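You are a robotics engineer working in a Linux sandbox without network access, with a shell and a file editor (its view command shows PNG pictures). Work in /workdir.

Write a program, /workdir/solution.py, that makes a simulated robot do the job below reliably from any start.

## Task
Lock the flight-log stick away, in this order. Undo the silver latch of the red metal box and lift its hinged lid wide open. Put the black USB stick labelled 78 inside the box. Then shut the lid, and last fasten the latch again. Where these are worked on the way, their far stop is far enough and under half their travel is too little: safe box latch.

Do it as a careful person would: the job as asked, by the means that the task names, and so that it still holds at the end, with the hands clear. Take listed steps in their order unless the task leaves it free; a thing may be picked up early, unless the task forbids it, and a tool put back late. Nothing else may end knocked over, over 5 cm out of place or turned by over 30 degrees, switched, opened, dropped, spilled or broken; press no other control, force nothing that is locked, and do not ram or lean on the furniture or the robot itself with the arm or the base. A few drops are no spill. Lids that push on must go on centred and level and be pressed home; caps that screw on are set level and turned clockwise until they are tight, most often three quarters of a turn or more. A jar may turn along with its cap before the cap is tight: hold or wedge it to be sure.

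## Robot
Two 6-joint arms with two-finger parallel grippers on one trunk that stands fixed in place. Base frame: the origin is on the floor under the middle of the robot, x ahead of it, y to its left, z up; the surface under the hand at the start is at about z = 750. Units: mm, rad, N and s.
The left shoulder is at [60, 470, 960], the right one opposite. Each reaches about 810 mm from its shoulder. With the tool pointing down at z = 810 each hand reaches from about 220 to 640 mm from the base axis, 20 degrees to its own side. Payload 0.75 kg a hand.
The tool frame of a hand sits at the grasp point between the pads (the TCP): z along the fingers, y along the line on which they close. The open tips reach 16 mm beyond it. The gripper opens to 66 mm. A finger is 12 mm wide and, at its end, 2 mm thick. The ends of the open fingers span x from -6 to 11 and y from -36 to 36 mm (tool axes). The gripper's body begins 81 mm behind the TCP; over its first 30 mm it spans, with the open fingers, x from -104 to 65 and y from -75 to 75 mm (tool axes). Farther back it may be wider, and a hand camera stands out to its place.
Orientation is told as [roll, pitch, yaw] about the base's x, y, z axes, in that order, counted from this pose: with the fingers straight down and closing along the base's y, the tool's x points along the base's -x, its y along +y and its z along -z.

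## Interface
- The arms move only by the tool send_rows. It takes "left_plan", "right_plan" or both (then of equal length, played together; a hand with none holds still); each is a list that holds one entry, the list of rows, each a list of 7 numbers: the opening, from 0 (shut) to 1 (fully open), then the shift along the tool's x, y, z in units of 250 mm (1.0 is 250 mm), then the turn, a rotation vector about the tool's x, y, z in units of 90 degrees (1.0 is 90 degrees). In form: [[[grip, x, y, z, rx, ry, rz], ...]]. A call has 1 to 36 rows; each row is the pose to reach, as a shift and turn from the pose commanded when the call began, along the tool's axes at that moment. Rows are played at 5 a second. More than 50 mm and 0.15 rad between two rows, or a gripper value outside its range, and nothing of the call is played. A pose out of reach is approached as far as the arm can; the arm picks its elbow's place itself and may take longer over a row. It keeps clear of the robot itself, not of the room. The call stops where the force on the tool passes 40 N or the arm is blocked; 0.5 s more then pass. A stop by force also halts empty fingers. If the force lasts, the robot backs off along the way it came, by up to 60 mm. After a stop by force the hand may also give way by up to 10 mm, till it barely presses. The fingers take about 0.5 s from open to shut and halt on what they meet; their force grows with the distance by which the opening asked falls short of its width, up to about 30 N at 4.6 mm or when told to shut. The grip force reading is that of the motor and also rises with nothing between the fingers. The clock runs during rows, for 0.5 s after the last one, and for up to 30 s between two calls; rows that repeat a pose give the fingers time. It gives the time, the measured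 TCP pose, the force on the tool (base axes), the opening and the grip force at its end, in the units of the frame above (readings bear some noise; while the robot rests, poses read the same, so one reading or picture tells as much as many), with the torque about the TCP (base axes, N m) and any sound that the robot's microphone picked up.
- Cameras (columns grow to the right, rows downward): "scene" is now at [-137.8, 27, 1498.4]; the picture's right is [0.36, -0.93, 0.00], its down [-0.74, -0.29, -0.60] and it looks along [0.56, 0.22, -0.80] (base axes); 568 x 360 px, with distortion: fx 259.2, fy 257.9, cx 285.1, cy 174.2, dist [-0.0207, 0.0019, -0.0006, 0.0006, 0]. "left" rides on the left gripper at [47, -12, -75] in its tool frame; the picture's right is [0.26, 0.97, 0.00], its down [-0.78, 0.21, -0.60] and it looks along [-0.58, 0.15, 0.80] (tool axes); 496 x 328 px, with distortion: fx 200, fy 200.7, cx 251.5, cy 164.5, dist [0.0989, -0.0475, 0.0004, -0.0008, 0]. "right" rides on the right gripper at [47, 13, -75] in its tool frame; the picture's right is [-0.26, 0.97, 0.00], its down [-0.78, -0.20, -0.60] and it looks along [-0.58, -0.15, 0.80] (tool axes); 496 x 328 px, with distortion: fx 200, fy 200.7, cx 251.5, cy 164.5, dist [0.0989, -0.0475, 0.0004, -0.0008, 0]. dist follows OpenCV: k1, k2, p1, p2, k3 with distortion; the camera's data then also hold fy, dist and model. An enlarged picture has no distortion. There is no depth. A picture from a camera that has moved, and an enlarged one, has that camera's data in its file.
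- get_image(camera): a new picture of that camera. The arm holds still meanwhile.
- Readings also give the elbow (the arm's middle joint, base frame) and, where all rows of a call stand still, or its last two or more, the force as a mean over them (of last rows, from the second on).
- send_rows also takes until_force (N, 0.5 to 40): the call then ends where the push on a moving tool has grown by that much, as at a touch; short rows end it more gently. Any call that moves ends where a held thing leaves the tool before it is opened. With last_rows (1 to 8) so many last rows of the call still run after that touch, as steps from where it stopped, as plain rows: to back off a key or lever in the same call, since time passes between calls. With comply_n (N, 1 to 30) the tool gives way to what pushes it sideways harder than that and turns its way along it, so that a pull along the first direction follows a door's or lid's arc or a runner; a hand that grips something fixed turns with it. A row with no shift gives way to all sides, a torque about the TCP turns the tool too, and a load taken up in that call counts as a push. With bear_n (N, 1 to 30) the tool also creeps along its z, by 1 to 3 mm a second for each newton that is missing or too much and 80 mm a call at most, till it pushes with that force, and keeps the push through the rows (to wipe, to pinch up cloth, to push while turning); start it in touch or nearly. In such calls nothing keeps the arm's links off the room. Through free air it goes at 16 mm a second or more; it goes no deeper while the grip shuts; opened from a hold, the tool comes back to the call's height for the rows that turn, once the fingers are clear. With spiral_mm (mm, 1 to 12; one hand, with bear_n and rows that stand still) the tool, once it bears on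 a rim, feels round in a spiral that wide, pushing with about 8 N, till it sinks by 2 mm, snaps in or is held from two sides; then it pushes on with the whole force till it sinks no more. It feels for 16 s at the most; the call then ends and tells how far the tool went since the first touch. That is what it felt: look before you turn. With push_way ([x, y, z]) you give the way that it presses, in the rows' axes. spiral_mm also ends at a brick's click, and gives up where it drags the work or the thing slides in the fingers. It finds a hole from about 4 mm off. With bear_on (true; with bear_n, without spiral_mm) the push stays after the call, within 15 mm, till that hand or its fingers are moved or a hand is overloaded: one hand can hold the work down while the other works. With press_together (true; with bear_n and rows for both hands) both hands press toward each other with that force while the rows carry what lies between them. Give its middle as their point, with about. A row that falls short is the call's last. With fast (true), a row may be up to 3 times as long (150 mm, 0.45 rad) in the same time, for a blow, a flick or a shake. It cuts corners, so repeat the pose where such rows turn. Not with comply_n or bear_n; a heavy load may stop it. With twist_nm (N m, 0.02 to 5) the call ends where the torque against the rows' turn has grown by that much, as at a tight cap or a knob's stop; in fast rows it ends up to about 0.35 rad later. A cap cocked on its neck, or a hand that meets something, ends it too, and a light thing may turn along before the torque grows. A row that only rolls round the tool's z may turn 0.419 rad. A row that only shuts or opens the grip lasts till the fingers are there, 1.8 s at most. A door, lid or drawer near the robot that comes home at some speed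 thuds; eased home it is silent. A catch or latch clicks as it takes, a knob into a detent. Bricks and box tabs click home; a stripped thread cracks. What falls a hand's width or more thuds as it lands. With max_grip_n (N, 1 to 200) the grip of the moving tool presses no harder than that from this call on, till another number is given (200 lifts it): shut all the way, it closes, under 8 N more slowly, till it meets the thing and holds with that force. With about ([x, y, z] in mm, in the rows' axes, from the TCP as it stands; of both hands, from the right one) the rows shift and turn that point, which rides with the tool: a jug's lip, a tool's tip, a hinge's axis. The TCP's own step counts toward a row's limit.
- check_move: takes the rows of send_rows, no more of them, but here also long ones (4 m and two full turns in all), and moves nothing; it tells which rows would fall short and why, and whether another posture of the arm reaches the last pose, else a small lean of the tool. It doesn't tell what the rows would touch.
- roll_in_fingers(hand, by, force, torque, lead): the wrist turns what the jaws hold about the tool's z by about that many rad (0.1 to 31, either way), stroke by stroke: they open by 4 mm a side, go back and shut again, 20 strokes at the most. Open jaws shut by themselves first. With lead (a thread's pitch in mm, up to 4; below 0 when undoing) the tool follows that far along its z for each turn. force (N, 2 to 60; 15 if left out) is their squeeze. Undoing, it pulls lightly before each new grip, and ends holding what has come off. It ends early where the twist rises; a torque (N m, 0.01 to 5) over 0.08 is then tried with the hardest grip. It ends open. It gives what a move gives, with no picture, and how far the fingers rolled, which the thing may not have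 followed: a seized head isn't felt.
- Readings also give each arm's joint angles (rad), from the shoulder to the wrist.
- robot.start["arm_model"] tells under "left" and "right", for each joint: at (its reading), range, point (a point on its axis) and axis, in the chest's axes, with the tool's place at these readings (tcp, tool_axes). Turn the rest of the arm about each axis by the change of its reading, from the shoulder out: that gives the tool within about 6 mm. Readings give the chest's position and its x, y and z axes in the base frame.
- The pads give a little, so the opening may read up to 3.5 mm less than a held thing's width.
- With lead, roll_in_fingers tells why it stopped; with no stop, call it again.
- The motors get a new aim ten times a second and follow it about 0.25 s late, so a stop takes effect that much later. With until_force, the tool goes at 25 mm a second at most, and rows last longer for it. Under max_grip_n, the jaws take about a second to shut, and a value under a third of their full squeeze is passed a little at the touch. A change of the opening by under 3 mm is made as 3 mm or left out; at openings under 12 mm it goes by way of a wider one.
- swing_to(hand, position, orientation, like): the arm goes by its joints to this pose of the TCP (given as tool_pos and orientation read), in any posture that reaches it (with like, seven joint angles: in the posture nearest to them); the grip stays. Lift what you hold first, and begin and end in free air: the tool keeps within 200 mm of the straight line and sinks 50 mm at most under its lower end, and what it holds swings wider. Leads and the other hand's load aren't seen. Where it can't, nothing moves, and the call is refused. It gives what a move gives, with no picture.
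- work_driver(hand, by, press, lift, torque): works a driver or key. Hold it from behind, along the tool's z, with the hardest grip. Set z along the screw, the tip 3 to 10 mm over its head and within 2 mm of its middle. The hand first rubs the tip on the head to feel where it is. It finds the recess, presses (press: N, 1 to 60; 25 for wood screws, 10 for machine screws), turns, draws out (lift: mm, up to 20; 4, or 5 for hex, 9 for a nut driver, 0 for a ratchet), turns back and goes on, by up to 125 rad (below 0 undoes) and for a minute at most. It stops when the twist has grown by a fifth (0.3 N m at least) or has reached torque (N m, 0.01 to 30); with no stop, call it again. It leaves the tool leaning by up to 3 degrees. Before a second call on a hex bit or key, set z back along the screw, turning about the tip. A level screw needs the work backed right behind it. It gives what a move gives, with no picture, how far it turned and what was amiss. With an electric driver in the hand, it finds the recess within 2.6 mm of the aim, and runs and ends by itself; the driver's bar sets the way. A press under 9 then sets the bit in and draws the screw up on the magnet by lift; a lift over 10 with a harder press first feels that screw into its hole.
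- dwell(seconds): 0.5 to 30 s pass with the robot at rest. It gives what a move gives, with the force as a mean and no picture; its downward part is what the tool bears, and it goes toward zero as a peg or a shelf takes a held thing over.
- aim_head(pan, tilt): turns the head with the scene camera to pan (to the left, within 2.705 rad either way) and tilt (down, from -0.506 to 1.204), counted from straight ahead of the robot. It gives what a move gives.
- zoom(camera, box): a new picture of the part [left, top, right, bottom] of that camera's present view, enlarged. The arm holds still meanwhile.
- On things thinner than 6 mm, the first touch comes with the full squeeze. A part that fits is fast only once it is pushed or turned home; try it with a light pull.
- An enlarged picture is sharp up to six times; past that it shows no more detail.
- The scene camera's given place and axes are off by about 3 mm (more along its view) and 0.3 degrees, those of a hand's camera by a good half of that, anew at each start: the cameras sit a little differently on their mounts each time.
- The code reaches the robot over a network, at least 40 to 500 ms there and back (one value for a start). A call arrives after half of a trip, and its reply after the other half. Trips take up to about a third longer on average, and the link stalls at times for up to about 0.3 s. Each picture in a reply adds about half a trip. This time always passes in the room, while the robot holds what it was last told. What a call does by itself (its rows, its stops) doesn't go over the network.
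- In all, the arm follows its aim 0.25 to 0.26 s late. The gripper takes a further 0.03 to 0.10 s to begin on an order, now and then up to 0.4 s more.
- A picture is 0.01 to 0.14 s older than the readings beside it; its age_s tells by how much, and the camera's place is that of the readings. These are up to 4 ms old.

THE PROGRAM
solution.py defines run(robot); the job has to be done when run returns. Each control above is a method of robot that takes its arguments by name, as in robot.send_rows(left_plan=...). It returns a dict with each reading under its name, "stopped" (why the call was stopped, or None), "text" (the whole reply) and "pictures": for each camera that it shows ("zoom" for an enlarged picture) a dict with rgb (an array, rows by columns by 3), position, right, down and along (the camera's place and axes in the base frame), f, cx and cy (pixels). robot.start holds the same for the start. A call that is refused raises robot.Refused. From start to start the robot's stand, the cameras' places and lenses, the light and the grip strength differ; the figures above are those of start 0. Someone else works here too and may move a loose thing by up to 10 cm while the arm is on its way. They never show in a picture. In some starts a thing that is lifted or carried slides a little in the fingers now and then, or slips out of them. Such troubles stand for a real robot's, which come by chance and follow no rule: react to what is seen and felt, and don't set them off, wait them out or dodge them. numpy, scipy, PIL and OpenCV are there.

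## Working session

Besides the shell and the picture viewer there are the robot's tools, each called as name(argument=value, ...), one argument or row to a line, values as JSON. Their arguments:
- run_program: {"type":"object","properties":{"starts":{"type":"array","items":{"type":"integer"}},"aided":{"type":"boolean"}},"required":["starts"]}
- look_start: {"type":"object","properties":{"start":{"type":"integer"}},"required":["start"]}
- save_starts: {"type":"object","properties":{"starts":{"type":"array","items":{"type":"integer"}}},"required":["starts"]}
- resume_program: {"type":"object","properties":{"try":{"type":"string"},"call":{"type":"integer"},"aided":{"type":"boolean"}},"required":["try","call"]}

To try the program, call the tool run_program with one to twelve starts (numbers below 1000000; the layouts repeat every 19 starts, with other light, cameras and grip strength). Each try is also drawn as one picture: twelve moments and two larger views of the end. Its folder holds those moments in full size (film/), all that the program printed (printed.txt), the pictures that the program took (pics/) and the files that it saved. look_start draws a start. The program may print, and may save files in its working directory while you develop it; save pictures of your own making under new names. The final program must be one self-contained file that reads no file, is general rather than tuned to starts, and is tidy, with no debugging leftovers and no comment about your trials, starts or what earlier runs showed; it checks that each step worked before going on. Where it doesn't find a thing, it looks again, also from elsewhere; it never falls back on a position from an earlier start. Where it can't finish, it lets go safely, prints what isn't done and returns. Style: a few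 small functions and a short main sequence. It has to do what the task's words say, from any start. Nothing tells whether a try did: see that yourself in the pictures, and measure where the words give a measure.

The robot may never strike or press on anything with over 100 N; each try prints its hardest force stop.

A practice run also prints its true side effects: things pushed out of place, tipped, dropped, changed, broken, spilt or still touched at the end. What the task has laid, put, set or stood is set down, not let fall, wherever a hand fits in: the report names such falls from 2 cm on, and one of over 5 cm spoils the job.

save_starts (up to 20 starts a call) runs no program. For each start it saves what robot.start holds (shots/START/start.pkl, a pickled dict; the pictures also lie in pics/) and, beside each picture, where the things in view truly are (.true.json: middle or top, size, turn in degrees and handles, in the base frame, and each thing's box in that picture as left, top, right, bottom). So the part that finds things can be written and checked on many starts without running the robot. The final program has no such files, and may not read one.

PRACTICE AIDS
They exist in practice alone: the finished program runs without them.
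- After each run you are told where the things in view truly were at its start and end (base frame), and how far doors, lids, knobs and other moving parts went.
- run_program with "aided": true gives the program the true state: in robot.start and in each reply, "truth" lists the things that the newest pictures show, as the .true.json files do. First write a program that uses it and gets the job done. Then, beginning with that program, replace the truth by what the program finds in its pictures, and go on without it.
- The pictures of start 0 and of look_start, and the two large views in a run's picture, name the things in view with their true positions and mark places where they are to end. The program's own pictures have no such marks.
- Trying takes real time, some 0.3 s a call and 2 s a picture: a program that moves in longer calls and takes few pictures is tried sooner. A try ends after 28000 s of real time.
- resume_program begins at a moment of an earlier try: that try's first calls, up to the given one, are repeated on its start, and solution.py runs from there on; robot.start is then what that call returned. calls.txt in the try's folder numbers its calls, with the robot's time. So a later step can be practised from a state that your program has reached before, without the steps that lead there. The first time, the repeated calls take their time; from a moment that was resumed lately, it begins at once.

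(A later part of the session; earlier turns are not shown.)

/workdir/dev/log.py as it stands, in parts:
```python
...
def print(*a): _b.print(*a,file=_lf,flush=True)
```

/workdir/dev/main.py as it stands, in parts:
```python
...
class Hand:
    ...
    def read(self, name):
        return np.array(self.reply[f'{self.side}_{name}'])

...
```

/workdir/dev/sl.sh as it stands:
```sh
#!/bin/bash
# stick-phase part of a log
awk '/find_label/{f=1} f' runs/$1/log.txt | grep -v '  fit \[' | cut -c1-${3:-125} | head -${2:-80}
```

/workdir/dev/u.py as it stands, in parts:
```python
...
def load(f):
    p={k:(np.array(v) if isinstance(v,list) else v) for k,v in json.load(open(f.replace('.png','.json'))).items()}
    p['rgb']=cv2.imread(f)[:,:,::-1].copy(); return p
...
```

run_program(
  starts=[3,4,5,7,8,11,13,14,15,16,17,18],
  aided=true,
)

```text
start 3: the program crashed; ended at 224 s after 204 calls; force stops 0; side effects: none; picture: runs/011_start3/film.png
truly, at the start (base frame, mm): safe box latch middle [277.0, 80.0, 861.0], turned to 0.0 degrees (shut 0.0, open 90.0); safe box lid middle [368.0, 170.0, 853.0], turned to -0.0 degrees (shut 0.0, open 100.0); usb stick middle [594.0, -155.0, 758.0], turned -4.0 degrees; battery safe box middle [359.0, 170.0, 802.0], turned -90.0 degrees; propeller nut middle [409.0, -53.0, 907.0], turned -90.0 degrees; aisle side propeller middle [601.0, -540.0, 870.0], turned -90.0 degrees; aisle side small motor middle [607.0, -556.0, 857.0], turned to 0.0 degrees (shut 0.0, open 360.0)
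truly, at the end (base frame, mm): safe box latch middle [270.0, 75.0, 861.0], turned to 90.0 degrees (shut 0.0, open 90.0); safe box lid middle [475.0, 170.0, 938.0], turned to 100.0 degrees (shut 0.0, open 100.0); usb stick middle [248.0, -184.0, 755.0], turned 42.0 degrees; battery safe box top [368.0, 170.0, 753.0], turned -90.0 degrees; aisle side heavy motor middle [409.0, -53.0, 860.0], turned to -0.0 degrees (shut 0.0, open 360.0); microfibre cloth middle [353.0, 598.0, 753.0], its own corners [[239.0, 694.0, 753.0], [254.0, 490.0, 753.0], [460.0, 505.0, 753.0], [444.0, 709.0, 754.0]], 100% lying open; battery safe box middle [358.0, 170.0, 802.0], turned -90.0 degrees
truly, parts that move: safe box latch turns from 0 (shut) to 90 (open) degrees: 0 at the start, 0 to 90 on the way, 90 at the end; safe box lid turns from 0 (shut) to 100 (open) degrees: -0 at the start, -0 to 100 on the way, 100 at the end; aisle side small motor turns from 0 (shut) to 360 (open) degrees: 0 at the start, 0 to 0 on the way, 0 at the end; aisle side heavy motor turns from 0 (shut) to 360 (open) degrees: -0 at the start, -0 to -0 on the way, -0 at the end; outer heavy motor turns from 0 (shut) to 360 (open) degrees: -0 at the start, -0 to -0 on the way, -0 at the end; outer whip aerial turns from 0 (shut) to 75 (open) degrees: -0 at the start, -0 to -0 on the way, -0 at the end; inner whip aerial turns from 0 (shut) to 75 (open) degrees: -0 at the start, -0 to -0 on the way, -0 at the end; inner heavy motor turns from 0 (shut) to 360 (open) degrees: -0 at the start, -0 to -0 on the way, -0 at the end
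Traceback (most recent call last):
  File "solution.py", line 569, in run
    try: (globals().get('_main') or _run)(robot)
         ~~~~~~~~~~~~~~~~~~~~~~~~~~~~~~~~^^^^^^^
  File "solution.py", line 520, in run
    stow_stick(left, right)
    ~~~~~~~~~~^^^^^^^^^^^^^
  File "solution.py", line 512, in stow_stick
    raise Failed('the stick could not be put into the box')
<run_path>.Failed: the stick could not be put into the box

start 4: the program ran to its end; ended at 266 s after 196 calls; force stops 0; side effects: none; picture: runs/011_start4/film.png
truly, at the start (base frame, mm): safe box latch middle [227.0, 130.0, 861.0], turned to 0.0 degrees (shut 0.0, open 90.0); safe box lid middle [318.0, 220.0, 853.0], turned to -0.0 degrees (shut 0.0, open 100.0); usb stick middle [544.0, -105.0, 758.0], turned -4.0 degrees; aisle side propeller middle [551.0, -490.0, 870.0], turned -90.0 degrees; aisle side small motor middle [557.0, -506.0, 857.0], turned to 0.0 degrees (shut 0.0, open 360.0); battery safe box middle [309.0, 220.0, 802.0], turned -90.0 degrees
truly, at the end (base frame, mm): safe box latch middle [228.0, 130.0, 861.0], turned to -0.0 degrees (shut 0.0, open 90.0); safe box lid middle [318.0, 221.0, 853.0], turned to -0.0 degrees (shut 0.0, open 100.0); aisle side propeller middle [551.0, -490.0, 870.0], turned -90.0 degrees; aisle side small motor middle [557.0, -506.0, 857.0], turned to 0.0 degrees (shut 0.0, open 360.0); battery safe box middle [309.0, 221.0, 802.0], turned -90.0 degrees; microfibre cloth middle [303.0, 648.0, 753.0], its own corners [[189.0, 744.0, 753.0], [204.0, 540.0, 753.0], [410.0, 555.0, 753.0], [394.0, 759.0, 754.0]], 100% lying open; blue parts tray middle [495.0, 370.0, 759.0], turned -90.0 degrees
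truly, parts that move: safe box latch turns from 0 (shut) to 90 (open) degrees: 0 at the start, 0 to 90 on the way, -0 at the end; safe box lid turns from 0 (shut) to 100 (open) degrees: -0 at the start, -0 to 100 on the way, -0 at the end; aisle side small motor turns from 0 (shut) to 360 (open) degrees: 0 at the start, 0 to 0 on the way, 0 at the end; aisle side heavy motor turns from 0 (shut) to 360 (open) degrees: -0 at the start, -0 to -0 on the way, -0 at the end; outer heavy motor turns from 0 (shut) to 360 (open) degrees: -0 at the start, -0 to -0 on the way, -0 at the end; outer whip aerial turns from 0 (shut) to 75 (open) degrees: -0 at the start, -0 to -0 on the way, -0 at the end; inner whip aerial turns from 0 (shut) to 75 (open) degrees: -0 at the start, -0 to -0 on the way, -0 at the end; inner heavy motor turns from 0 (shut) to 360 (open) degrees: -0 at the start, -0 to -0 on the way, -0 at the end

start 5: the program ran to its end; ended at 267 s after 167 calls; force stops 0; side effects: none; picture: runs/011_start5/film.png
truly, at the start (base frame, mm): safe box latch middle [227.0, 80.0, 861.0], turned to 0.0 degrees (shut 0.0, open 90.0); safe box lid middle [318.0, 170.0, 853.0], turned to -0.0 degrees (shut 0.0, open 100.0); usb stick middle [544.0, -155.0, 758.0], turned -4.0 degrees; battery safe box middle [309.0, 170.0, 802.0], turned -90.0 degrees; aisle side propeller middle [551.0, -540.0, 870.0], turned -90.0 degrees; propeller nut middle [359.0, -53.0, 907.0], turned -90.0 degrees; aisle side small motor middle [557.0, -556.0, 857.0], turned to 0.0 degrees (shut 0.0, open 360.0); blue parts tray middle [495.0, 320.0, 759.0], turned -90.0 degrees; yellow parts tray middle [495.0, 180.0, 759.0], turned -90.0 degrees; aisle side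 heavy motor middle [359.0, -53.0, 860.0], turned to -0.0 degrees (shut 0.0, open 360.0)
truly, at the end (base frame, mm): safe box latch middle [225.0, 83.0, 861.0], turned to -0.0 degrees (shut 0.0, open 90.0); safe box lid middle [318.0, 172.0, 853.0], turned to -0.0 degrees (shut 0.0, open 100.0); aisle side propeller middle [551.0, -540.0, 870.0], turned -90.0 degrees; microfibre cloth middle [303.0, 598.0, 753.0], its own corners [[189.0, 694.0, 753.0], [204.0, 490.0, 753.0], [410.0, 505.0, 753.0], [394.0, 709.0, 754.0]], 100% lying open; aisle side small motor middle [557.0, -556.0, 857.0], turned to 0.0 degrees (shut 0.0, open 360.0); battery safe box middle [309.0, 172.0, 802.0], turned -91.0 degrees
truly, parts that move: safe box latch turns from 0 (shut) to 90 (open) degrees: 0 at the start, 0 to 90 on the way, -0 at the end; safe box lid turns from 0 (shut) to 100 (open) degrees: -0 at the start, -0 to 100 on the way, -0 at the end; aisle side small motor turns from 0 (shut) to 360 (open) degrees: 0 at the start, 0 to 0 on the way, 0 at the end; aisle side heavy motor turns from 0 (shut) to 360 (open) degrees: -0 at the start, -0 to -0 on the way, -0 at the end; outer heavy motor turns from 0 (shut) to 360 (open) degrees: -0 at the start, -0 to -0 on the way, -0 at the end; outer whip aerial turns from 0 (shut) to 75 (open) degrees: -0 at the start, -0 to -0 on the way, -0 at the end; inner whip aerial turns from 0 (shut) to 75 (open) degrees: -0 at the start, -0 to -0 on the way, -0 at the end; inner heavy motor turns from 0 (shut) to 360 (open) degrees: -0 at the start, -0 to -0 on the way, -0 at the end

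start 7: the program crashed; ended at 277 s after 249 calls; force stops 2, the hardest at 40 N; side effects: none; picture: runs/011_start7/film.png
truly, at the start (base frame, mm): safe box latch middle [227.0, 130.0, 861.0], turned to 0.0 degrees (shut 0.0, open 90.0); safe box lid middle [318.0, 220.0, 853.0], turned to -0.0 degrees (shut 0.0, open 100.0); usb stick middle [544.0, -105.0, 758.0], turned -4.0 degrees; battery safe box middle [309.0, 220.0, 802.0], turned -90.0 degrees; aisle side propeller middle [551.0, -490.0, 870.0], turned -90.0 degrees; aisle side small motor middle [557.0, -506.0, 857.0], turned to 0.0 degrees (shut 0.0, open 360.0); blue parts tray middle [495.0, 370.0, 759.0], turned -90.0 degrees; propeller nut middle [359.0, -3.0, 907.0], turned -90.0 degrees; yellow parts tray middle [495.0, 230.0, 759.0], turned -90.0 degrees
truly, at the end (base frame, mm): safe box latch middle [219.0, 124.0, 861.0], turned to 90.0 degrees (shut 0.0, open 90.0); safe box lid middle [424.0, 220.0, 938.0], turned to 100.0 degrees (shut 0.0, open 100.0); usb stick middle [604.0, -82.0, 758.0], turned 11.0 degrees; battery safe box top [317.0, 219.0, 753.0], turned -90.0 degrees; aisle side heavy motor middle [382.0, -14.0, 860.0], turned to -0.0 degrees (shut 0.0, open 360.0); outer whip aerial middle [661.0, -192.0, 877.0], turned to -0.0 degrees (shut 0.0, open 75.0); video receiver middle [639.0, -228.0, 793.0], turned -89.0 degrees; inner whip aerial middle [662.0, -269.0, 875.0], turned to -0.0 degrees (shut 0.0, open 75.0); marker sheet middle [617.0, -337.0, 753.0], its own corners [[577.0, -160.0, 753.0], [463.0, -434.0, 753.0], [657.0, -515.0, 753.0], [771.0, -240.0, 753.0]], 100% lying open; phone middle [631.0, -376.0, 828.0], turned -93.0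 degrees; heavy drone middle [741.0, 31.0, 952.0], turned -87.0 degrees; white data lead middle [692.0, 12.0, 754.0]; aisle side propeller middle [551.0, -490.0, 870.0], turned -90.0 degrees; battery safe box middle [307.0, 219.0, 802.0], turned -90.0 degrees; desk mat middle [685.0, -428.0, 751.0], turned -88.0 degrees; inner heavy motor middle [774.0, -329.0, 864.0], turned to -0.0 degrees (shut 0.0, open 360.0)
truly, parts that move: safe box latch turns from 0 (shut) to 90 (open) degrees: 0 at the start, 0 to 90 on the way, 90 at the end; safe box lid turns from 0 (shut) to 100 (open) degrees: -0 at the start, -0 to 100 on the way, 100 at the end; aisle side small motor turns from 0 (shut) to 360 (open) degrees: 0 at the start, 0 to 0 on the way, 0 at the end; aisle side heavy motor turns from 0 (shut) to 360 (open) degrees: -0 at the start, -0 to -0 on the way, -0 at the end; outer heavy motor turns from 0 (shut) to 360 (open) degrees: -0 at the start, -0 to -0 on the way, -0 at the end; outer whip aerial turns from 0 (shut) to 75 (open) degrees: -0 at the start, -0 to -0 on the way, -0 at the end; inner whip aerial turns from 0 (shut) to 75 (open) degrees: -0 at the start, -0 to -0 on the way, -0 at the end; inner heavy motor turns from 0 (shut) to 360 (open) degrees: -0 at the start, -0 to -0 on the way, -0 at the end
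Traceback (most recent call last):
  File "solution.py", line 569, in run
    try: (globals().get('_main') or _run)(robot)
         ~~~~~~~~~~~~~~~~~~~~~~~~~~~~~~~~^^^^^^^
  File "solution.py", line 520, in run
    stow_stick(left, right)
    ~~~~~~~~~~^^^^^^^^^^^^^
  File "solution.py", line 512, in stow_stick
    raise Failed('the stick could not be put into the box')
<run_path>.Failed: the stick could not be put into the box

start 8: the program ran to its end; ended at 199 s after 167 calls; force stops 0; side effects: none; picture: runs/011_start8/film.png
truly, at the start (base frame, mm): safe box latch middle [227.0, 80.0, 861.0], turned to 0.0 degrees (shut 0.0, open 90.0); safe box lid middle [318.0, 170.0, 853.0], turned to -0.0 degrees (shut 0.0, open 100.0); usb stick middle [544.0, -155.0, 758.0], turned -4.0 degrees; battery safe box middle [309.0, 170.0, 802.0], turned -90.0 degrees; propeller nut middle [359.0, -53.0, 907.0], turned -90.0 degrees; aisle side propeller middle [551.0, -540.0, 870.0], turned -90.0 degrees; aisle side small motor middle [557.0, -556.0, 857.0], turned to 0.0 degrees (shut 0.0, open 360.0); blue parts tray middle [495.0, 320.0, 759.0], turned -90.0 degrees; yellow parts tray middle [495.0, 180.0, 759.0], turned -90.0 degrees; aisle side heavy motor middle [359.0, -53.0, 860.0], turned to -0.0 degrees (shut 0.0, open 360.0)
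truly, at the end (base frame, mm): safe box latch middle [231.0, 76.0, 861.0], turned to -0.0 degrees (shut 0.0, open 90.0); safe box lid middle [321.0, 167.0, 853.0], turned to -0.0 degrees (shut 0.0, open 100.0); aisle side propeller middle [551.0, -540.0, 870.0], turned -90.0 degrees; aisle side small motor middle [557.0, -556.0, 857.0], turned to 0.0 degrees (shut 0.0, open 360.0); battery safe box middle [312.0, 167.0, 802.0], turned -89.0 degrees; microfibre cloth middle [303.0, 598.0, 753.0], its own corners [[189.0, 694.0, 753.0], [204.0, 490.0, 753.0], [410.0, 505.0, 753.0], [394.0, 709.0, 754.0]], 100% lying open
truly, parts that move: safe box latch turns from 0 (shut) to 90 (open) degrees: 0 at the start, 0 to 90 on the way, -0 at the end; safe box lid turns from 0 (shut) to 100 (open) degrees: -0 at the start, -0 to 100 on the way, -0 at the end; aisle side small motor turns from 0 (shut) to 360 (open) degrees: 0 at the start, 0 to 0 on the way, 0 at the end; aisle side heavy motor turns from 0 (shut) to 360 (open) degrees: -0 at the start, -0 to -0 on the way, -0 at the end; outer heavy motor turns from 0 (shut) to 360 (open) degrees: -0 at the start, -0 to -0 on the way, -0 at the end; outer whip aerial turns from 0 (shut) to 75 (open) degrees: -0 at the start, -0 to -0 on the way, -0 at the end; inner whip aerial turns from 0 (shut) to 75 (open) degrees: -0 at the start, -0 to -0 on the way, -0 at the end; inner heavy motor turns from 0 (shut) to 360 (open) degrees: -0 at the start, -0 to -0 on the way, -0 at the end

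start 11: the program ran to its end; ended at 198 s after 165 calls; force stops 0; side effects: none; picture: runs/011_start11/film.png
truly, at the start (base frame, mm): safe box latch middle [227.0, 130.0, 861.0], turned to 0.0 degrees (shut 0.0, open 90.0); safe box lid middle [318.0, 220.0, 853.0], turned to -0.0 degrees (shut 0.0, open 100.0); usb stick middle [544.0, -105.0, 758.0], turned -4.0 degrees; battery safe box middle [309.0, 220.0, 802.0], turned -90.0 degrees; aisle side propeller middle [551.0, -490.0, 870.0], turned -90.0 degrees; aisle side small motor middle [557.0, -506.0, 857.0], turned to 0.0 degrees (shut 0.0, open 360.0); blue parts tray middle [495.0, 370.0, 759.0], turned -90.0 degrees; yellow parts tray middle [495.0, 230.0, 759.0], turned -90.0 degrees; outer heavy motor middle [704.0, 387.0, 860.0], turned to -0.0 degrees (shut 0.0, open 360.0); broken propeller middle [568.0, 503.0, 754.0], turned -70.0 degrees
truly, at the end (base frame, mm): safe box latch middle [222.0, 136.0, 861.0], turned to -0.0 degrees (shut 0.0, open 90.0); safe box lid middle [314.0, 225.0, 853.0], turned to -0.0 degrees (shut 0.0, open 100.0); aisle side propeller middle [551.0, -490.0, 870.0], turned -90.0 degrees; aisle side small motor middle [557.0, -506.0, 857.0], turned to 0.0 degrees (shut 0.0, open 360.0); battery safe box middle [305.0, 225.0, 802.0], turned -90.0 degrees; microfibre cloth middle [303.0, 648.0, 753.0], its own corners [[189.0, 744.0, 753.0], [204.0, 540.0, 753.0], [410.0, 555.0, 753.0], [394.0, 759.0, 754.0]], 100% lying open; blue parts tray middle [495.0, 370.0, 759.0], turned -90.0 degrees
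truly, parts that move: safe box latch turns from 0 (shut) to 90 (open) degrees: 0 at the start, 0 to 90 on the way, -0 at the end; safe box lid turns from 0 (shut) to 100 (open) degrees: -0 at the start, -0 to 100 on the way, -0 at the end; aisle side small motor turns from 0 (shut) to 360 (open) degrees: 0 at the start, 0 to 0 on the way, 0 at the end; outer heavy motor turns from 0 (shut) to 360 (open) degrees: -0 at the start, -0 to -0 on the way, -0 at the end; aisle side heavy motor turns from 0 (shut) to 360 (open) degrees: -0 at the start, -0 to -0 on the way, -0 at the end; outer whip aerial turns from 0 (shut) to 75 (open) degrees: -0 at the start, -0 to -0 on the way, -0 at the end; inner whip aerial turns from 0 (shut) to 75 (open) degrees: -0 at the start, -0 to -0 on the way, -0 at the end; inner heavy motor turns from 0 (shut) to 360 (open) degrees: -0 at the start, -0 to -0 on the way, -0 at the end

start 13: the program crashed; ended at 344 s after 272 calls; force stops 12, the hardest at 46 N; side effects: none; picture: runs/011_start13/film.png
truly, at the start (base frame, mm): safe box latch middle [227.0, 130.0, 861.0], turned to 0.0 degrees (shut 0.0, open 90.0); safe box lid middle [318.0, 220.0, 853.0], turned to -0.0 degrees (shut 0.0, open 100.0); usb stick middle [544.0, -105.0, 758.0], turned -4.0 degrees; aisle side propeller middle [551.0, -490.0, 870.0], turned -90.0 degrees; aisle side small motor middle [557.0, -506.0, 857.0], turned to 0.0 degrees (shut 0.0, open 360.0); battery safe box middle [309.0, 220.0, 802.0], turned -90.0 degrees; propeller nut middle [359.0, -3.0, 907.0], turned -90.0 degrees
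truly, at the end (base frame, mm): safe box latch middle [222.0, 126.0, 861.0], turned to 90.0 degrees (shut 0.0, open 90.0); safe box lid middle [427.0, 221.0, 938.0], turned to 100.0 degrees (shut 0.0, open 100.0); usb stick middle [609.0, -44.0, 758.0], turned -5.0 degrees; battery safe box top [321.0, 221.0, 753.0], turned -90.0 degrees; propeller nut middle [385.0, -13.0, 907.0], turned -87.0 degrees; aisle side heavy motor middle [385.0, -13.0, 860.0], turned to -0.0 degrees (shut 0.0, open 360.0); outer whip aerial middle [677.0, -190.0, 877.0], turned to -0.0 degrees (shut 0.0, open 75.0); video receiver middle [653.0, -224.0, 793.0], turned -92.0 degrees; receiver channel button middle [638.0, -286.0, 784.0], slid to -0.0 (shut 0.0, open 1.0); receiver record button middle [634.0, -285.0, 771.0], slid to -0.0 (shut 0.0, open 1.0); inner whip aerial middle [674.0, -267.0, 875.0], turned to -0.0 degrees (shut 0.0, open 75.0); marker sheet middle [625.0, -332.0, 753.0], its own corners [[595.0, -153.0, 753.0], [466.0, -421.0, 753.0], [655.0, -512.0, 753.0], [784.0, -244.0, 753.0]], 100% lying open; phone middle [637.0, -372.0, 828.0], turned -96.0 degrees; heavy drone middle [744.0, 32.0, 952.0], turned -87.0 degrees; white data lead middle [693.0, 12.0, 754.0]; battery safe box middle [310.0, 221.0, 802.0], turned -90.0 degrees
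truly, parts that move: safe box latch turns from 0 (shut) to 90 (open) degrees: 0 at the start, 0 to 90 on the way, 90 at the end; safe box lid turns from 0 (shut) to 100 (open) degrees: -0 at the start, -0 to 100 on the way, 100 at the end; aisle side small motor turns from 0 (shut) to 360 (open) degrees: 0 at the start, 0 to 0 on the way, -0 at the end; aisle side heavy motor turns from 0 (shut) to 360 (open) degrees: -0 at the start, -0 to -0 on the way, -0 at the end; outer heavy motor turns from 0 (shut) to 360 (open) degrees: -0 at the start, -0 to -0 on the way, -0 at the end; outer whip aerial turns from 0 (shut) to 75 (open) degrees: -0 at the start, -0 to -0 on the way, -0 at the end; inner whip aerial turns from 0 (shut) to 75 (open) degrees: -0 at the start, -0 to -0 on the way, -0 at the end; inner heavy motor turns from 0 (shut) to 360 (open) degrees: -0 at the start, -0 to -0 on the way, 0 at the end
Traceback (most recent call last):
  File "solution.py", line 569, in run
    try: (globals().get('_main') or _run)(robot)
         ~~~~~~~~~~~~~~~~~~~~~~~~~~~~~~~~^^^^^^^
  File "solution.py", line 520, in run
    stow_stick(left, right)
    ~~~~~~~~~~^^^^^^^^^^^^^
  File "solution.py", line 512, in stow_stick
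    raise Failed('the stick could not be put into the box')
<run_path>.Failed: the stick could not be put into the box

start 14: the program crashed; ended at 180 s after 148 calls; force stops 0; side effects: usb stick was dropped, not set down; usb stick was let fall 8 cm into its place; picture: runs/011_start14/film.png
truly, at the start (base frame, mm): safe box latch middle [227.0, 80.0, 861.0], turned to 0.0 degrees (shut 0.0, open 90.0); safe box lid middle [318.0, 170.0, 853.0], turned to -0.0 degrees (shut 0.0, open 100.0); usb stick middle [544.0, -155.0, 758.0], turned -4.0 degrees; battery safe box middle [309.0, 170.0, 802.0], turned -90.0 degrees; propeller nut middle [359.0, -53.0, 907.0], turned -90.0 degrees; aisle side propeller middle [551.0, -540.0, 870.0], turned -90.0 degrees; aisle side small motor middle [557.0, -556.0, 857.0], turned to 0.0 degrees (shut 0.0, open 360.0); frame standoff middle [487.0, 304.0, 755.0], turned -66.0 degrees; blue parts tray middle [495.0, 320.0, 759.0], turned -90.0 degrees; yellow parts tray middle [495.0, 180.0, 759.0], turned -90.0 degrees; frame standoff middle [509.0, 332.0, 755.0], turned -22.0 degrees; aisle side heavy motor middle [359.0, -53.0, 860.0], turned to -0.0 degrees (shut 0.0, open 360.0)
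truly, at the end (base frame, mm): safe box latch middle [222.0, 73.0, 861.0], turned to 90.0 degrees (shut 0.0, open 90.0); safe box lid middle [426.0, 169.0, 938.0], turned to 100.0 degrees (shut 0.0, open 100.0); usb stick middle [194.0, 18.0, 755.0], turned -44.0 degrees; battery safe box top [319.0, 168.0, 753.0], turned -90.0 degrees; propeller nut middle [359.0, -53.0, 907.0], turned -90.0 degrees; aisle side heavy motor middle [359.0, -53.0, 860.0], turned to -0.0 degrees (shut 0.0, open 360.0); battery safe box middle [309.0, 168.0, 802.0], turned -90.0 degrees; yellow parts tray middle [495.0, 180.0, 759.0], turned -90.0 degrees; aisle side propeller middle [551.0, -540.0, 870.0], turned -90.0 degrees; aisle side small motor middle [557.0, -556.0, 857.0], turned to 0.0 degrees (shut 0.0, open 360.0); blue parts tray middle [495.0, 320.0, 759.0], turned -90.0 degrees
truly, parts that move: safe box latch turns from 0 (shut) to 90 (open) degrees: 0 at the start, 0 to 90 on the way, 90 at the end; safe box lid turns from 0 (shut) to 100 (open) degrees: -0 at the start, -0 to 100 on the way, 100 at the end; aisle side small motor turns from 0 (shut) to 360 (open) degrees: 0 at the start, 0 to 0 on the way, 0 at the end; aisle side heavy motor turns from 0 (shut) to 360 (open) degrees: -0 at the start, -0 to -0 on the way, -0 at the end; outer heavy motor turns from 0 (shut) to 360 (open) degrees: -0 at the start, -0 to -0 on the way, -0 at the end; outer whip aerial turns from 0 (shut) to 75 (open) degrees: -0 at the start, -0 to -0 on the way, -0 at the end; inner whip aerial turns from 0 (shut) to 75 (open) degrees: -0 at the start, -0 to -0 on the way, -0 at the end; inner heavy motor turns from 0 (shut) to 360 (open) degrees: -0 at the start, -0 to -0 on the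 way, -0 at the end
Traceback (most recent call last):
  File "solution.py", line 569, in run
    try: (globals().get('_main') or _run)(robot)
         ~~~~~~~~~~~~~~~~~~~~~~~~~~~~~~~~^^^^^^^
  File "solution.py", line 520, in run
    stow_stick(left, right)
    ~~~~~~~~~~^^^^^^^^^^^^^
  File "solution.py", line 494, in stow_stick
    stick = find_stick(left, right, stick)
  File "solution.py", line 487, in find_stick
    raise Failed('the stick was not found')
<run_path>.Failed: the stick was not found

start 15: the program ran to its end; ended at 210 s after 168 calls; force stops 0; side effects: none; picture: runs/011_start15/film.png
truly, at the start (base frame, mm): safe box latch middle [227.0, 80.0, 861.0], turned to 0.0 degrees (shut 0.0, open 90.0); safe box lid middle [318.0, 170.0, 853.0], turned to -0.0 degrees (shut 0.0, open 100.0); usb stick middle [544.0, -155.0, 758.0], turned -4.0 degrees; battery safe box middle [309.0, 170.0, 802.0], turned -90.0 degrees; aisle side propeller middle [551.0, -540.0, 870.0], turned -90.0 degrees; aisle side small motor middle [557.0, -556.0, 857.0], turned to 0.0 degrees (shut 0.0, open 360.0); blue parts tray middle [495.0, 320.0, 759.0], turned -90.0 degrees; propeller nut middle [359.0, -53.0, 907.0], turned -90.0 degrees; yellow parts tray middle [495.0, 180.0, 759.0], turned -90.0 degrees
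truly, at the end (base frame, mm): safe box latch middle [225.0, 83.0, 861.0], turned to -0.0 degrees (shut 0.0, open 90.0); safe box lid middle [316.0, 173.0, 853.0], turned to -0.0 degrees (shut 0.0, open 100.0); aisle side propeller middle [551.0, -540.0, 870.0], turned -90.0 degrees; aisle side small motor middle [557.0, -556.0, 857.0], turned to 0.0 degrees (shut 0.0, open 360.0); microfibre cloth middle [303.0, 598.0, 753.0], its own corners [[189.0, 694.0, 753.0], [204.0, 490.0, 753.0], [410.0, 505.0, 753.0], [394.0, 709.0, 754.0]], 100% lying open; battery safe box middle [307.0, 173.0, 802.0], turned -90.0 degrees; blue parts tray middle [495.0, 320.0, 759.0], turned -90.0 degrees
truly, parts that move: safe box latch turns from 0 (shut) to 90 (open) degrees: 0 at the start, 0 to 90 on the way, -0 at the end; safe box lid turns from 0 (shut) to 100 (open) degrees: -0 at the start, -0 to 100 on the way, -0 at the end; aisle side small motor turns from 0 (shut) to 360 (open) degrees: 0 at the start, 0 to 0 on the way, 0 at the end; aisle side heavy motor turns from 0 (shut) to 360 (open) degrees: -0 at the start, -0 to -0 on the way, -0 at the end; outer heavy motor turns from 0 (shut) to 360 (open) degrees: -0 at the start, -0 to -0 on the way, -0 at the end; outer whip aerial turns from 0 (shut) to 75 (open) degrees: -0 at the start, -0 to -0 on the way, -0 at the end; inner whip aerial turns from 0 (shut) to 75 (open) degrees: -0 at the start, -0 to -0 on the way, -0 at the end; inner heavy motor turns from 0 (shut) to 360 (open) degrees: -0 at the start, -0 to -0 on the way, -0 at the end

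start 16: the program crashed; ended at 278 s after 198 calls; force stops 0; side effects: none; picture: runs/011_start16/film.png
truly, at the start (base frame, mm): safe box latch middle [227.0, 80.0, 861.0], turned to 0.0 degrees (shut 0.0, open 90.0); safe box lid middle [318.0, 170.0, 853.0], turned to -0.0 degrees (shut 0.0, open 100.0); usb stick middle [544.0, -156.0, 758.0], turned -4.0 degrees; propeller nut middle [359.0, -53.0, 907.0], turned -90.0 degrees; aisle side heavy motor middle [359.0, -53.0, 860.0], turned to -0.0 degrees (shut 0.0, open 360.0); battery safe box middle [310.0, 170.0, 802.0], turned -90.0 degrees; frame standoff middle [479.0, 292.0, 755.0], turned -85.0 degrees; frame standoff middle [481.0, 284.0, 755.0], turned -89.0 degrees; frame standoff middle [487.0, 304.0, 755.0], turned -66.0 degrees; blue parts tray middle [495.0, 320.0, 759.0], turned -90.0 degrees; yellow parts tray middle [495.0, 180.0, 759.0], turned -90.0 degrees
truly, at the end (base frame, mm): safe box latch middle [219.0, 79.0, 861.0], turned to 90.0 degrees (shut 0.0, open 90.0); safe box lid middle [426.0, 170.0, 938.0], turned to 100.0 degrees (shut 0.0, open 100.0); usb stick middle [313.0, -132.0, 755.0], turned 84.0 degrees; battery safe box top [319.0, 172.0, 753.0], turned -91.0 degrees; propeller nut middle [359.0, -53.0, 907.0], turned -90.0 degrees; aisle side heavy motor middle [359.0, -53.0, 860.0], turned to -0.0 degrees (shut 0.0, open 360.0); battery safe box middle [309.0, 172.0, 802.0], turned -91.0 degrees; yellow parts tray middle [495.0, 180.0, 759.0], turned -90.0 degrees; outer whip aerial middle [661.0, -243.0, 877.0], turned to -0.0 degrees (shut 0.0, open 75.0); heavy drone middle [720.0, -25.0, 952.0], turned -90.0 degrees; video receiver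 middle [638.0, -278.0, 793.0], turned -89.0 degrees; aisle side propeller middle [551.0, -540.0, 870.0], turned -90.0 degrees; aisle side small motor middle [557.0, -556.0, 857.0], turned to 0.0 degrees (shut 0.0, open 360.0); white data lead middle [692.0, -38.0, 754.0]; inner whip aerial middle [662.0, -319.0, 875.0], turned to -0.0 degrees (shut 0.0, open 75.0)
truly, parts that move: safe box latch turns from 0 (shut) to 90 (open) degrees: 0 at the start, 0 to 90 on the way, 90 at the end; safe box lid turns from 0 (shut) to 100 (open) degrees: -0 at the start, -0 to 100 on the way, 100 at the end; aisle side heavy motor turns from 0 (shut) to 360 (open) degrees: -0 at the start, -0 to -0 on the way, -0 at the end; aisle side small motor turns from 0 (shut) to 360 (open) degrees: 0 at the start, 0 to 0 on the way, 0 at the end; outer heavy motor turns from 0 (shut) to 360 (open) degrees: -0 at the start, -0 to -0 on the way, -0 at the end; outer whip aerial turns from 0 (shut) to 75 (open) degrees: -0 at the start, -0 to -0 on the way, -0 at the end; inner whip aerial turns from 0 (shut) to 75 (open) degrees: -0 at the start, -0 to -0 on the way, -0 at the end; inner heavy motor turns from 0 (shut) to 360 (open) degrees: -0 at the start, -0 to -0 on the way, -0 at the end
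Traceback (most recent call last):
  File "solution.py", line 569, in run
    try: (globals().get('_main') or _run)(robot)
         ~~~~~~~~~~~~~~~~~~~~~~~~~~~~~~~~^^^^^^^
  File "solution.py", line 520, in run
    stow_stick(left, right)
    ~~~~~~~~~~^^^^^^^^^^^^^
  File "solution.py", line 512, in stow_stick
    raise Failed('the stick could not be put into the box')
<run_path>.Failed: the stick could not be put into the box

start 17: the program ran to its end; ended at 424 s after 328 calls; force stops 0; side effects: none; picture: runs/011_start17/film.png
truly, at the start (base frame, mm): safe box latch middle [227.0, 80.0, 861.0], turned to 0.0 degrees (shut 0.0, open 90.0); safe box lid middle [318.0, 170.0, 853.0], turned to -0.0 degrees (shut 0.0, open 100.0); usb stick middle [544.0, -155.0, 758.0], turned -4.0 degrees; battery safe box middle [309.0, 170.0, 802.0], turned -90.0 degrees; propeller nut middle [359.0, -53.0, 907.0], turned -90.0 degrees; aisle side heavy motor middle [359.0, -53.0, 860.0], turned to -0.0 degrees (shut 0.0, open 360.0); aisle side propeller middle [551.0, -540.0, 870.0], turned -90.0 degrees; aisle side small motor middle [557.0, -556.0, 857.0], turned to 0.0 degrees (shut 0.0, open 360.0); yellow parts tray middle [495.0, 180.0, 759.0], turned -90.0 degrees; blue parts tray middle [495.0, 320.0, 759.0], turned -90.0 degrees
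truly, at the end (base frame, mm): safe box latch middle [219.0, 83.0, 861.0], turned to -0.0 degrees (shut 0.0, open 90.0); safe box lid middle [310.0, 173.0, 853.0], turned to -0.0 degrees (shut 0.0, open 100.0); aisle side propeller middle [551.0, -540.0, 870.0], turned -90.0 degrees; aisle side small motor middle [557.0, -556.0, 857.0], turned to 0.0 degrees (shut 0.0, open 360.0); microfibre cloth middle [303.0, 598.0, 753.0], its own corners [[189.0, 694.0, 753.0], [204.0, 490.0, 753.0], [410.0, 505.0, 753.0], [394.0, 709.0, 754.0]], 100% lying open; battery safe box middle [301.0, 173.0, 802.0], turned -90.0 degrees
truly, parts that move: safe box latch turns from 0 (shut) to 90 (open) degrees: 0 at the start, 0 to 90 on the way, -0 at the end; safe box lid turns from 0 (shut) to 100 (open) degrees: -0 at the start, -0 to 100 on the way, -0 at the end; aisle side heavy motor turns from 0 (shut) to 360 (open) degrees: -0 at the start, -0 to -0 on the way, -0 at the end; aisle side small motor turns from 0 (shut) to 360 (open) degrees: 0 at the start, 0 to 0 on the way, 0 at the end; outer heavy motor turns from 0 (shut) to 360 (open) degrees: -0 at the start, -0 to -0 on the way, 0 at the end; outer whip aerial turns from 0 (shut) to 75 (open) degrees: -0 at the start, -0 to -0 on the way, -0 at the end; inner whip aerial turns from 0 (shut) to 75 (open) degrees: -0 at the start, -0 to -0 on the way, -0 at the end; inner heavy motor turns from 0 (shut) to 360 (open) degrees: -0 at the start, -0 to -0 on the way, 0 at the end

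start 18: the program ran to its end; ended at 213 s after 168 calls; force stops 0; side effects: none; picture: runs/011_start18/film.png
truly, at the start (base frame, mm): safe box latch middle [227.0, 80.0, 861.0], turned to 0.0 degrees (shut 0.0, open 90.0); safe box lid middle [318.0, 170.0, 853.0], turned to -0.0 degrees (shut 0.0, open 100.0); usb stick middle [544.0, -155.0, 758.0], turned -4.0 degrees; battery safe box middle [309.0, 170.0, 802.0], turned -90.0 degrees; aisle side propeller middle [551.0, -540.0, 870.0], turned -90.0 degrees; blue parts tray middle [495.0, 320.0, 759.0], turned -90.0 degrees; aisle side small motor middle [557.0, -556.0, 857.0], turned to 0.0 degrees (shut 0.0, open 360.0); propeller nut middle [359.0, -53.0, 907.0], turned -90.0 degrees; yellow parts tray middle [495.0, 180.0, 759.0], turned -90.0 degrees; aisle side heavy motor middle [359.0, -53.0, 860.0], turned to -0.0 degrees (shut 0.0, open 360.0)
truly, at the end (base frame, mm): safe box latch middle [230.0, 79.0, 861.0], turned to -0.0 degrees (shut 0.0, open 90.0); safe box lid middle [322.0, 169.0, 853.0], turned to -0.0 degrees (shut 0.0, open 100.0); aisle side propeller middle [551.0, -540.0, 870.0], turned -90.0 degrees; aisle side small motor middle [557.0, -556.0, 857.0], turned to 0.0 degrees (shut 0.0, open 360.0); microfibre cloth middle [303.0, 598.0, 753.0], its own corners [[189.0, 694.0, 753.0], [204.0, 490.0, 753.0], [410.0, 505.0, 753.0], [394.0, 709.0, 754.0]], 100% lying open; battery safe box middle [313.0, 169.0, 802.0], turned -91.0 degrees
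truly, parts that move: safe box latch turns from 0 (shut) to 90 (open) degrees: 0 at the start, 0 to 90 on the way, -0 at the end; safe box lid turns from 0 (shut) to 100 (open) degrees: -0 at the start, -0 to 100 on the way, -0 at the end; aisle side small motor turns from 0 (shut) to 360 (open) degrees: 0 at the start, 0 to 0 on the way, 0 at the end; aisle side heavy motor turns from 0 (shut) to 360 (open) degrees: -0 at the start, -0 to -0 on the way, -0 at the end; outer heavy motor turns from 0 (shut) to 360 (open) degrees: -0 at the start, -0 to -0 on the way, -0 at the end; outer whip aerial turns from 0 (shut) to 75 (open) degrees: -0 at the start, -0 to -0 on the way, -0 at the end; inner whip aerial turns from 0 (shut) to 75 (open) degrees: -0 at the start, -0 to -0 on the way, -0 at the end; inner heavy motor turns from 0 (shut) to 360 (open) degrees: -0 at the start, -0 to -0 on the way, -0 at the end
```

```bash
cd /workdir; cat > dev/ev.py <<'E'
"""one line per stick event: who moved it, width, from->to"""
import sys,re,glob
for d in sys.argv[1:]:
    L=open(d+'/log.txt').read().split('\n'); prev=None; out=[]; lastw={'l':66,'r':66}
    for i,l in enumerate(L):
        m=re.match(r'\s*(\d+)\s+TRUE usb stick \(\[(.*?)\], (.*?), (.*?)\)',l)
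        if m:
            p=[round(float(v)) for v in m[2].split(',')]+[round(float(m[3])),int(m[4])]
            mv=next((x for x in L[i:i+5] if re.match(r'\s*%s [lr] '%m[1],x)),None)
            w=float(re.search(r' w (\S+)',mv)[1]) if mv else 99
            if prev and (w>30 or w<12) and abs(p[0]-prev[0])+abs(p[1]-prev[1])+abs(p[2]-prev[2])>8: out.append('%s:%s %s %s->%s'%(m[1],mv[4] if mv else '-','MOVED' if w>30 else 'LOST',prev,p))
            prev=p
        if 'pick False' in l: out.append('pickF@'+l[:3].strip())
        if 'stopped' in l and 'held thing' not in l: out.append('stop@'+l[:3].strip())
        if 'thud' in l: out.append('thud@'+l[:3].strip())
    print(d.split('/')[-1],' '.join(out)[:600])
E
python3 dev/ev.py runs/010_* runs/011_*
```

```text
010_start1 thud@128
010_start10 97:l LOST [232, -96, 759, 49, 92]->[202, -98, 755, -20, 90]
010_start12 thud@136
010_start2 62:r MOVED [544, -155, 758, -4, 90]->[583, -92, 758, -3, 90] pickF@69 stop@87 stop@88 pickF@94 stop@119 pickF@125 stop@173 thud@205
010_start6 100:l MOVED [295, -108, 755, 50, 90]->[303, -159, 755, 50, 90] 101:- MOVED [303, -159, 755, 50, 90]->[311, -205, 755, 50, 90] pickF@105 pickF@117 pickF@130 pickF@142 pickF@155 pickF@167 pickF@180 pickF@193 pickF@205
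010_start9 
011_start11 thud@126
011_start13 58:r MOVED [544, -105, 758, -4, 90]->[581, -68, 758, -3, 90] 59:- MOVED [581, -68, 758, -3, 90]->[594, -55, 758, -3, 90] 61:r MOVED [596, -53, 758, -3, 90]->[606, -45, 758, -4, 90] pickF@63 pickF@82 pickF@99 stop@115 pickF@118 stop@139 stop@140 pickF@146 stop@164 stop@165 pickF@171 stop@189 stop@190 pickF@196 stop@214 stop@215 pickF@221 stop@241 pickF@247 stop@265 stop@266 pickF@272
011_start14 105:l LOST [242, -103, 781, 51, 90]->[194, 18, 755, -44, 90]
011_start15 thud@128
011_start16 100:l LOST [229, -101, 779, 49, 90]->[227, -101, 755, 83, 90] 125:l MOVED [227, -101, 755, 83, 90]->[256, -112, 755, 84, 90] 126:- MOVED [256, -112, 755, 84, 90]->[278, -119, 755, 84, 90] 127:- MOVED [278, -119, 755, 84, 90]->[313, -132, 755, 84, 90] pickF@130 pickF@139 pickF@149 pickF@158 pickF@167 pickF@179 pickF@189 pickF@198
011_start17 pickF@72 93:r LOST [549, -155, 758, -4, 90]->[558, -155, 758, -1, 90] pickF@98 119:r LOST [558, -155, 758, -1, 90]->[567, -155, 758, -1, 90] pickF@124 147:r LOST [566, -156, 758, -8, 90]->[575, -156, 758, -7, 90] pickF@152 pickF@180 pickF@206 thud@291
011_start18 thud@129
011_start3 77:r MOVED [291, -114, 762, 49, 86]->[290, -116, 755, 42, 90] 93:l MOVED [290, -116, 755, 42, 90]->[263, -160, 755, 42, 90] 94:l MOVED [263, -160, 755, 42, 90]->[248, -184, 755, 42, 90] pickF@101 pickF@113 pickF@125 pickF@138 pickF@151 pickF@164 pickF@177 pickF@191 pickF@204
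011_start4 98:l LOST [236, -61, 765, 49, 91]->[240, -55, 755, 77, 90] thud@158
011_start5 thud@133
011_start7 59:r MOVED [544, -105, 758, -4, 90]->[593, -86, 758, 8, 90] 60:- MOVED [593, -86, 758, 8, 90]->[603, -82, 758, 11, 90] pickF@64 stop@80 pickF@83 stop@99 pickF@102 pickF@123 pickF@144 pickF@165 pickF@186 pickF@207 pickF@228 pickF@249
011_start8 thud@132
```

```bash
cd /workdir
python3 - <<'E'
import pickle,json
s=json.load(open('shots/0/pics/000_scene.true.json')) if 0 else None
log=pickle.load(open('runs/011_start7/log.pkl','rb'))
seen={}
for i,(n,k,r) in enumerate(log):
    for t in r.get('truth',[]):
        if t['name'] not in seen: seen[t['name']]=(i,t)
for n,(i,t) in seen.items():
    if any(w in n for w in('drone','receiver','aerial','phone','lead','mat','sheet','heavy')): print(i,{k:v for k,v in t.items() if k not in('box','handles')})
print([(i,n[:3],k.get('camera')) for i,(n,k,_) in enumerate(log) if 45<=i<=84 and n in('get_image','zoom')])
E
dev/sl.sh 011_start7 40 110
```

```text
5 {'name': 'aisle side heavy motor', 'centre': [359.0, -3.0, 860.0], 'moves': 'turns', 'axis': [0.0, 0.0, 1.0], 'pivot': [359.0, -3.0, 842.0], 'now': -0.0, 'shut_open': [0.0, 360.0]}
36 {'name': 'drone power plug', 'centre': [711.0, 229.0, 872.0], 'size': [25.0, 11.0, 53.0], 'yaw': -90.0, 'tilt': 0, 'foot_top_z': [846.0, 898.0]}
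36 {'name': 'outer heavy motor', 'centre': [704.0, 387.0, 860.0], 'moves': 'turns', 'axis': [0.0, 0.0, 1.0], 'pivot': [704.0, 387.0, 842.0], 'now': -0.0, 'shut_open': [0.0, 360.0]}
37 {'name': 'heavy drone', 'centre': [720.0, 25.0, 952.0], 'size': [767.0, 766.0, 404.0], 'yaw': -90.0, 'tilt': 0, 'foot_top_z': [750.0, 1154.0]}
38 {'name': 'white data lead', 'centre': [692.0, 12.0, 754.0], 'corners': [[784.0, -55.0, 755.0], [640.0, 180.0, 752.0], [640.0, 180.0, 752.0], [719.0, -85.0, 755.0]], 'top_z': 755.0}
51 {'name': 'video receiver', 'centre': [638.0, -228.0, 793.0], 'size': [141.0, 79.0, 15.0], 'yaw': -89.0, 'tilt': 73, 'foot_top_z': [753.0, 833.0]}
51 {'name': 'outer whip aerial', 'centre': [661.0, -192.0, 877.0], 'moves': 'turns', 'axis': [0.01, -1.0, 0.0], 'pivot': [651.0, -191.0, 837.0], 'now': -0.0, 'shut_open': [0.0, 75.0]}
51 {'name': 'inner whip aerial', 'centre': [662.0, -269.0, 875.0], 'moves': 'turns', 'axis': [0.01, -1.0, 0.0], 'pivot': [652.0, -268.0, 837.0], 'now': -0.0, 'shut_open': [0.0, 75.0]}
51 {'name': 'marker sheet', 'centre': [617.0, -337.0, 753.0], 'corners': [[771.0, -240.0, 754.0], [577.0, -160.0, 753.0], [463.0, -434.0, 753.0], [657.0, -515.0, 753.0]], 'top_z': 754.0, 'own_corners': [[577.0, -160.0, 753.0], [463.0, -434.0, 753.0], [657.0, -515.0, 753.0], [771.0, -240.0, 754.0]], 'lies_open': 1.0}
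51 {'name': 'phone', 'centre': [630.0, -376.0, 828.0], 'size': [72.0, 152.0, 8.0], 'yaw': -93.0, 'tilt': 77, 'foot_top_z': [753.0, 904.0]}
51 {'name': 'inner heavy motor', 'centre': [735.0, -336.0, 864.0], 'moves': 'turns', 'axis': [0.0, 0.0, 1.0], 'pivot': [735.0, -336.0, 846.0], 'now': -0.0, 'shut_open': [0.0, 360.0]}
55 {'name': 'desk mat', 'centre': [684.0, -428.0, 751.0], 'size': [900.0, 400.0, 3.0], 'yaw': -88.0, 'tilt': 0, 'foot_top_z': [750.0, 753.0]}
[(45, 'zoo', 'scene'), (46, 'get', 'scene'), (47, 'zoo', 'scene'), (49, 'get', 'scene'), (50, 'zoo', 'scene'), (54, 'get', 'right'), (55, 'zoo', 'right'), (57, 'get', 'right'), (58, 'zoo', 'right'), (60, 'get', 'right'), (61, 'zoo', 'right'), (67, 'get', 'scene'), (68, 'zoo', 'scene'), (70, 'get', 'scene'), (71, 'zoo', 'scene'), (75, 'get', 'right'), (76, 'zoo', 'right'), (78, 'get', 'right'), (79, 'zoo', 'right')]
 47     find_label [ 547.3 -100.8  761.    86.4] (0.6s)
 50     find_box [319.6 218.9 850.    0.4] lid 100.0 (0.1s)
 51 r 62.6 n23 [ 322. -195.  886.] e [ 1.4 -1.7 -2.5] 1.3 F [ 1 -1  4] w 44.0 
 52 r 64.3 n6 [ 440. -148.  856.] e [ 0.3 -1.9 -2.9] 0.7 F [-12  -7   2] w 44.0 
 53 r 65.2 n1 [ 440. -144.  856.] e [ 0.1  1.3 -2.1] 0.3 F [-6 -4 -6] w 44.0 
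 55     find_label [550.6 -95.9 761.   86.2] (0.0s)
 55     true_up [ 4.8 -4.7 -4.3  0.8  2.1  0.5] (0.0s)
 56 r 66.7 n3 [ 491. -153.  821.] e [0.4 0.3 2.5] 0.2 F [-12  -6   7] w 44.0 
 58     find_label [ 546.  -103.2  761.    86.4] (0.0s)
 58     true_up [ 6.5 -2.4  1.2 -0.3  3.7  0.3] (0.0s)
 59       TRUE usb stick ([593.0, -86.0, 758.0], 8.0, 90)
 59 r 67.8 n2 [ 530. -150.  794.] e [ 0.3 -0.5  0.3] 0.4 F [-12  -6   8] w 44.0 
 60       TRUE usb stick ([603.0, -82.0, 758.0], 11.0, 90)
 61     find_label None (0.0s)
 62 r 68.9 n2 [ 491. -152.  814.] e [ 0.3  1.6 -4.1] 0.3 F [13  7 -8] w 44.0 
 63 r 70.2 n3 [ 440. -147.  859.] e [-0.1 -1.6  1.1] 0.3 F [12  8 -8] w 44.0 
 64 r 72.1 n6 [ 321. -194.  889.] e [0.6 0.1 1.1] 0.6 F [ 9 10 -4] w 44.0 
 64     pick False (0.1s)
 65 r 73.3 n3 [ 319. -194.  940.] e [-1.6  0.  -0.4] 0.2 F [ -1   0 -12] w 44.0 
 66 r 78.5 n23 [ 278. -453. 1116.] e [-2.2 -3.3 -3.5] 1.7 F [  0   1 -10] w 44.0 
 68     find_label [605.1 -77.5 761.  101.9] (0.6s)
 71     find_box [319.5 218.6 850.    0.4] lid 100.0 (0.1s)
 72 r 85.4 n20 [ 390. -172.  886.] e [ 2.9 -1.4 -2.6] 0.9 F [-10 -10   3] w 44.0 
 73 r 87.1 n6 [ 505. -125.  857.] e [-2.1 -2.  -1.1] 0.3 F [-16  -8   2] w 44.0 
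 74 r 88.0 n1 [ 509. -123.  858.] e [ 2.1  0.  -0.2] 0.2 F [-16  -9   2] w 44.0 
 76     find_label [604.2 -78.5 761.  101.7] (0.0s)
 76     true_up [ 6.9 -4.5  0.3  0.7  3.3  1. ] (0.0s)
 77 r 89.3 n3 [ 555. -130.  817.] e [-2.3  1.4 -1. ] 0.3 F [-18 -10   3] w 44.0 
 79     find_label [605.7 -77.9 761.  102.1] (0.0s)
 79     true_up [ 5.8 -3.7 -0.2  0.5  2.8  0.8] (0.0s)
 80 r 91.0 n3 [ 594. -119.  806.] e [-6.8 10.4 11.9] 2.8 F [ 2 -1  3] w 42.9 stopped in row 3 (right hand): th
 81 r 92.2 n2 [ 555. -131.  818.] e [-2.5  0.6 -0.8] 0.4 F [20  8 -7] w 44.0 
 82 r 93.3 n3 [ 507. -122.  859.] e [0.4 0.9 0.9] 0.5 F [17  7 -4] w 44.0 
 83 r 95.2 n6 [ 387. -172.  892.] e [-0.1 -0.6  3.7] 0.8 F [12  9 -4] w 44.0 
 83     pick False (0.1s)
 84 r 96.1 n2 [ 386. -172.  939.] e [-1.3 -0.2 -1.4] 0.2 F [-2 -1 -9] w 44.0 
 85 r 100.7 n20 [ 278. -454. 1116.] e [-1.9 -3.7 -3.8] 1.9 F [ 0  0 -8] w 44.0 
 87     find_label [605.1 -77.5 761.  101.5] (0.5s)
 90     find_box [319.5 219.  850.    0.3] lid 100.0 (0.1s)
 91 r 107.2 n20 [ 389. -174.  885.] e [ 2.5 -3.3 -2.9] 1.4 F [-10  -8   2] w 44.0 
```

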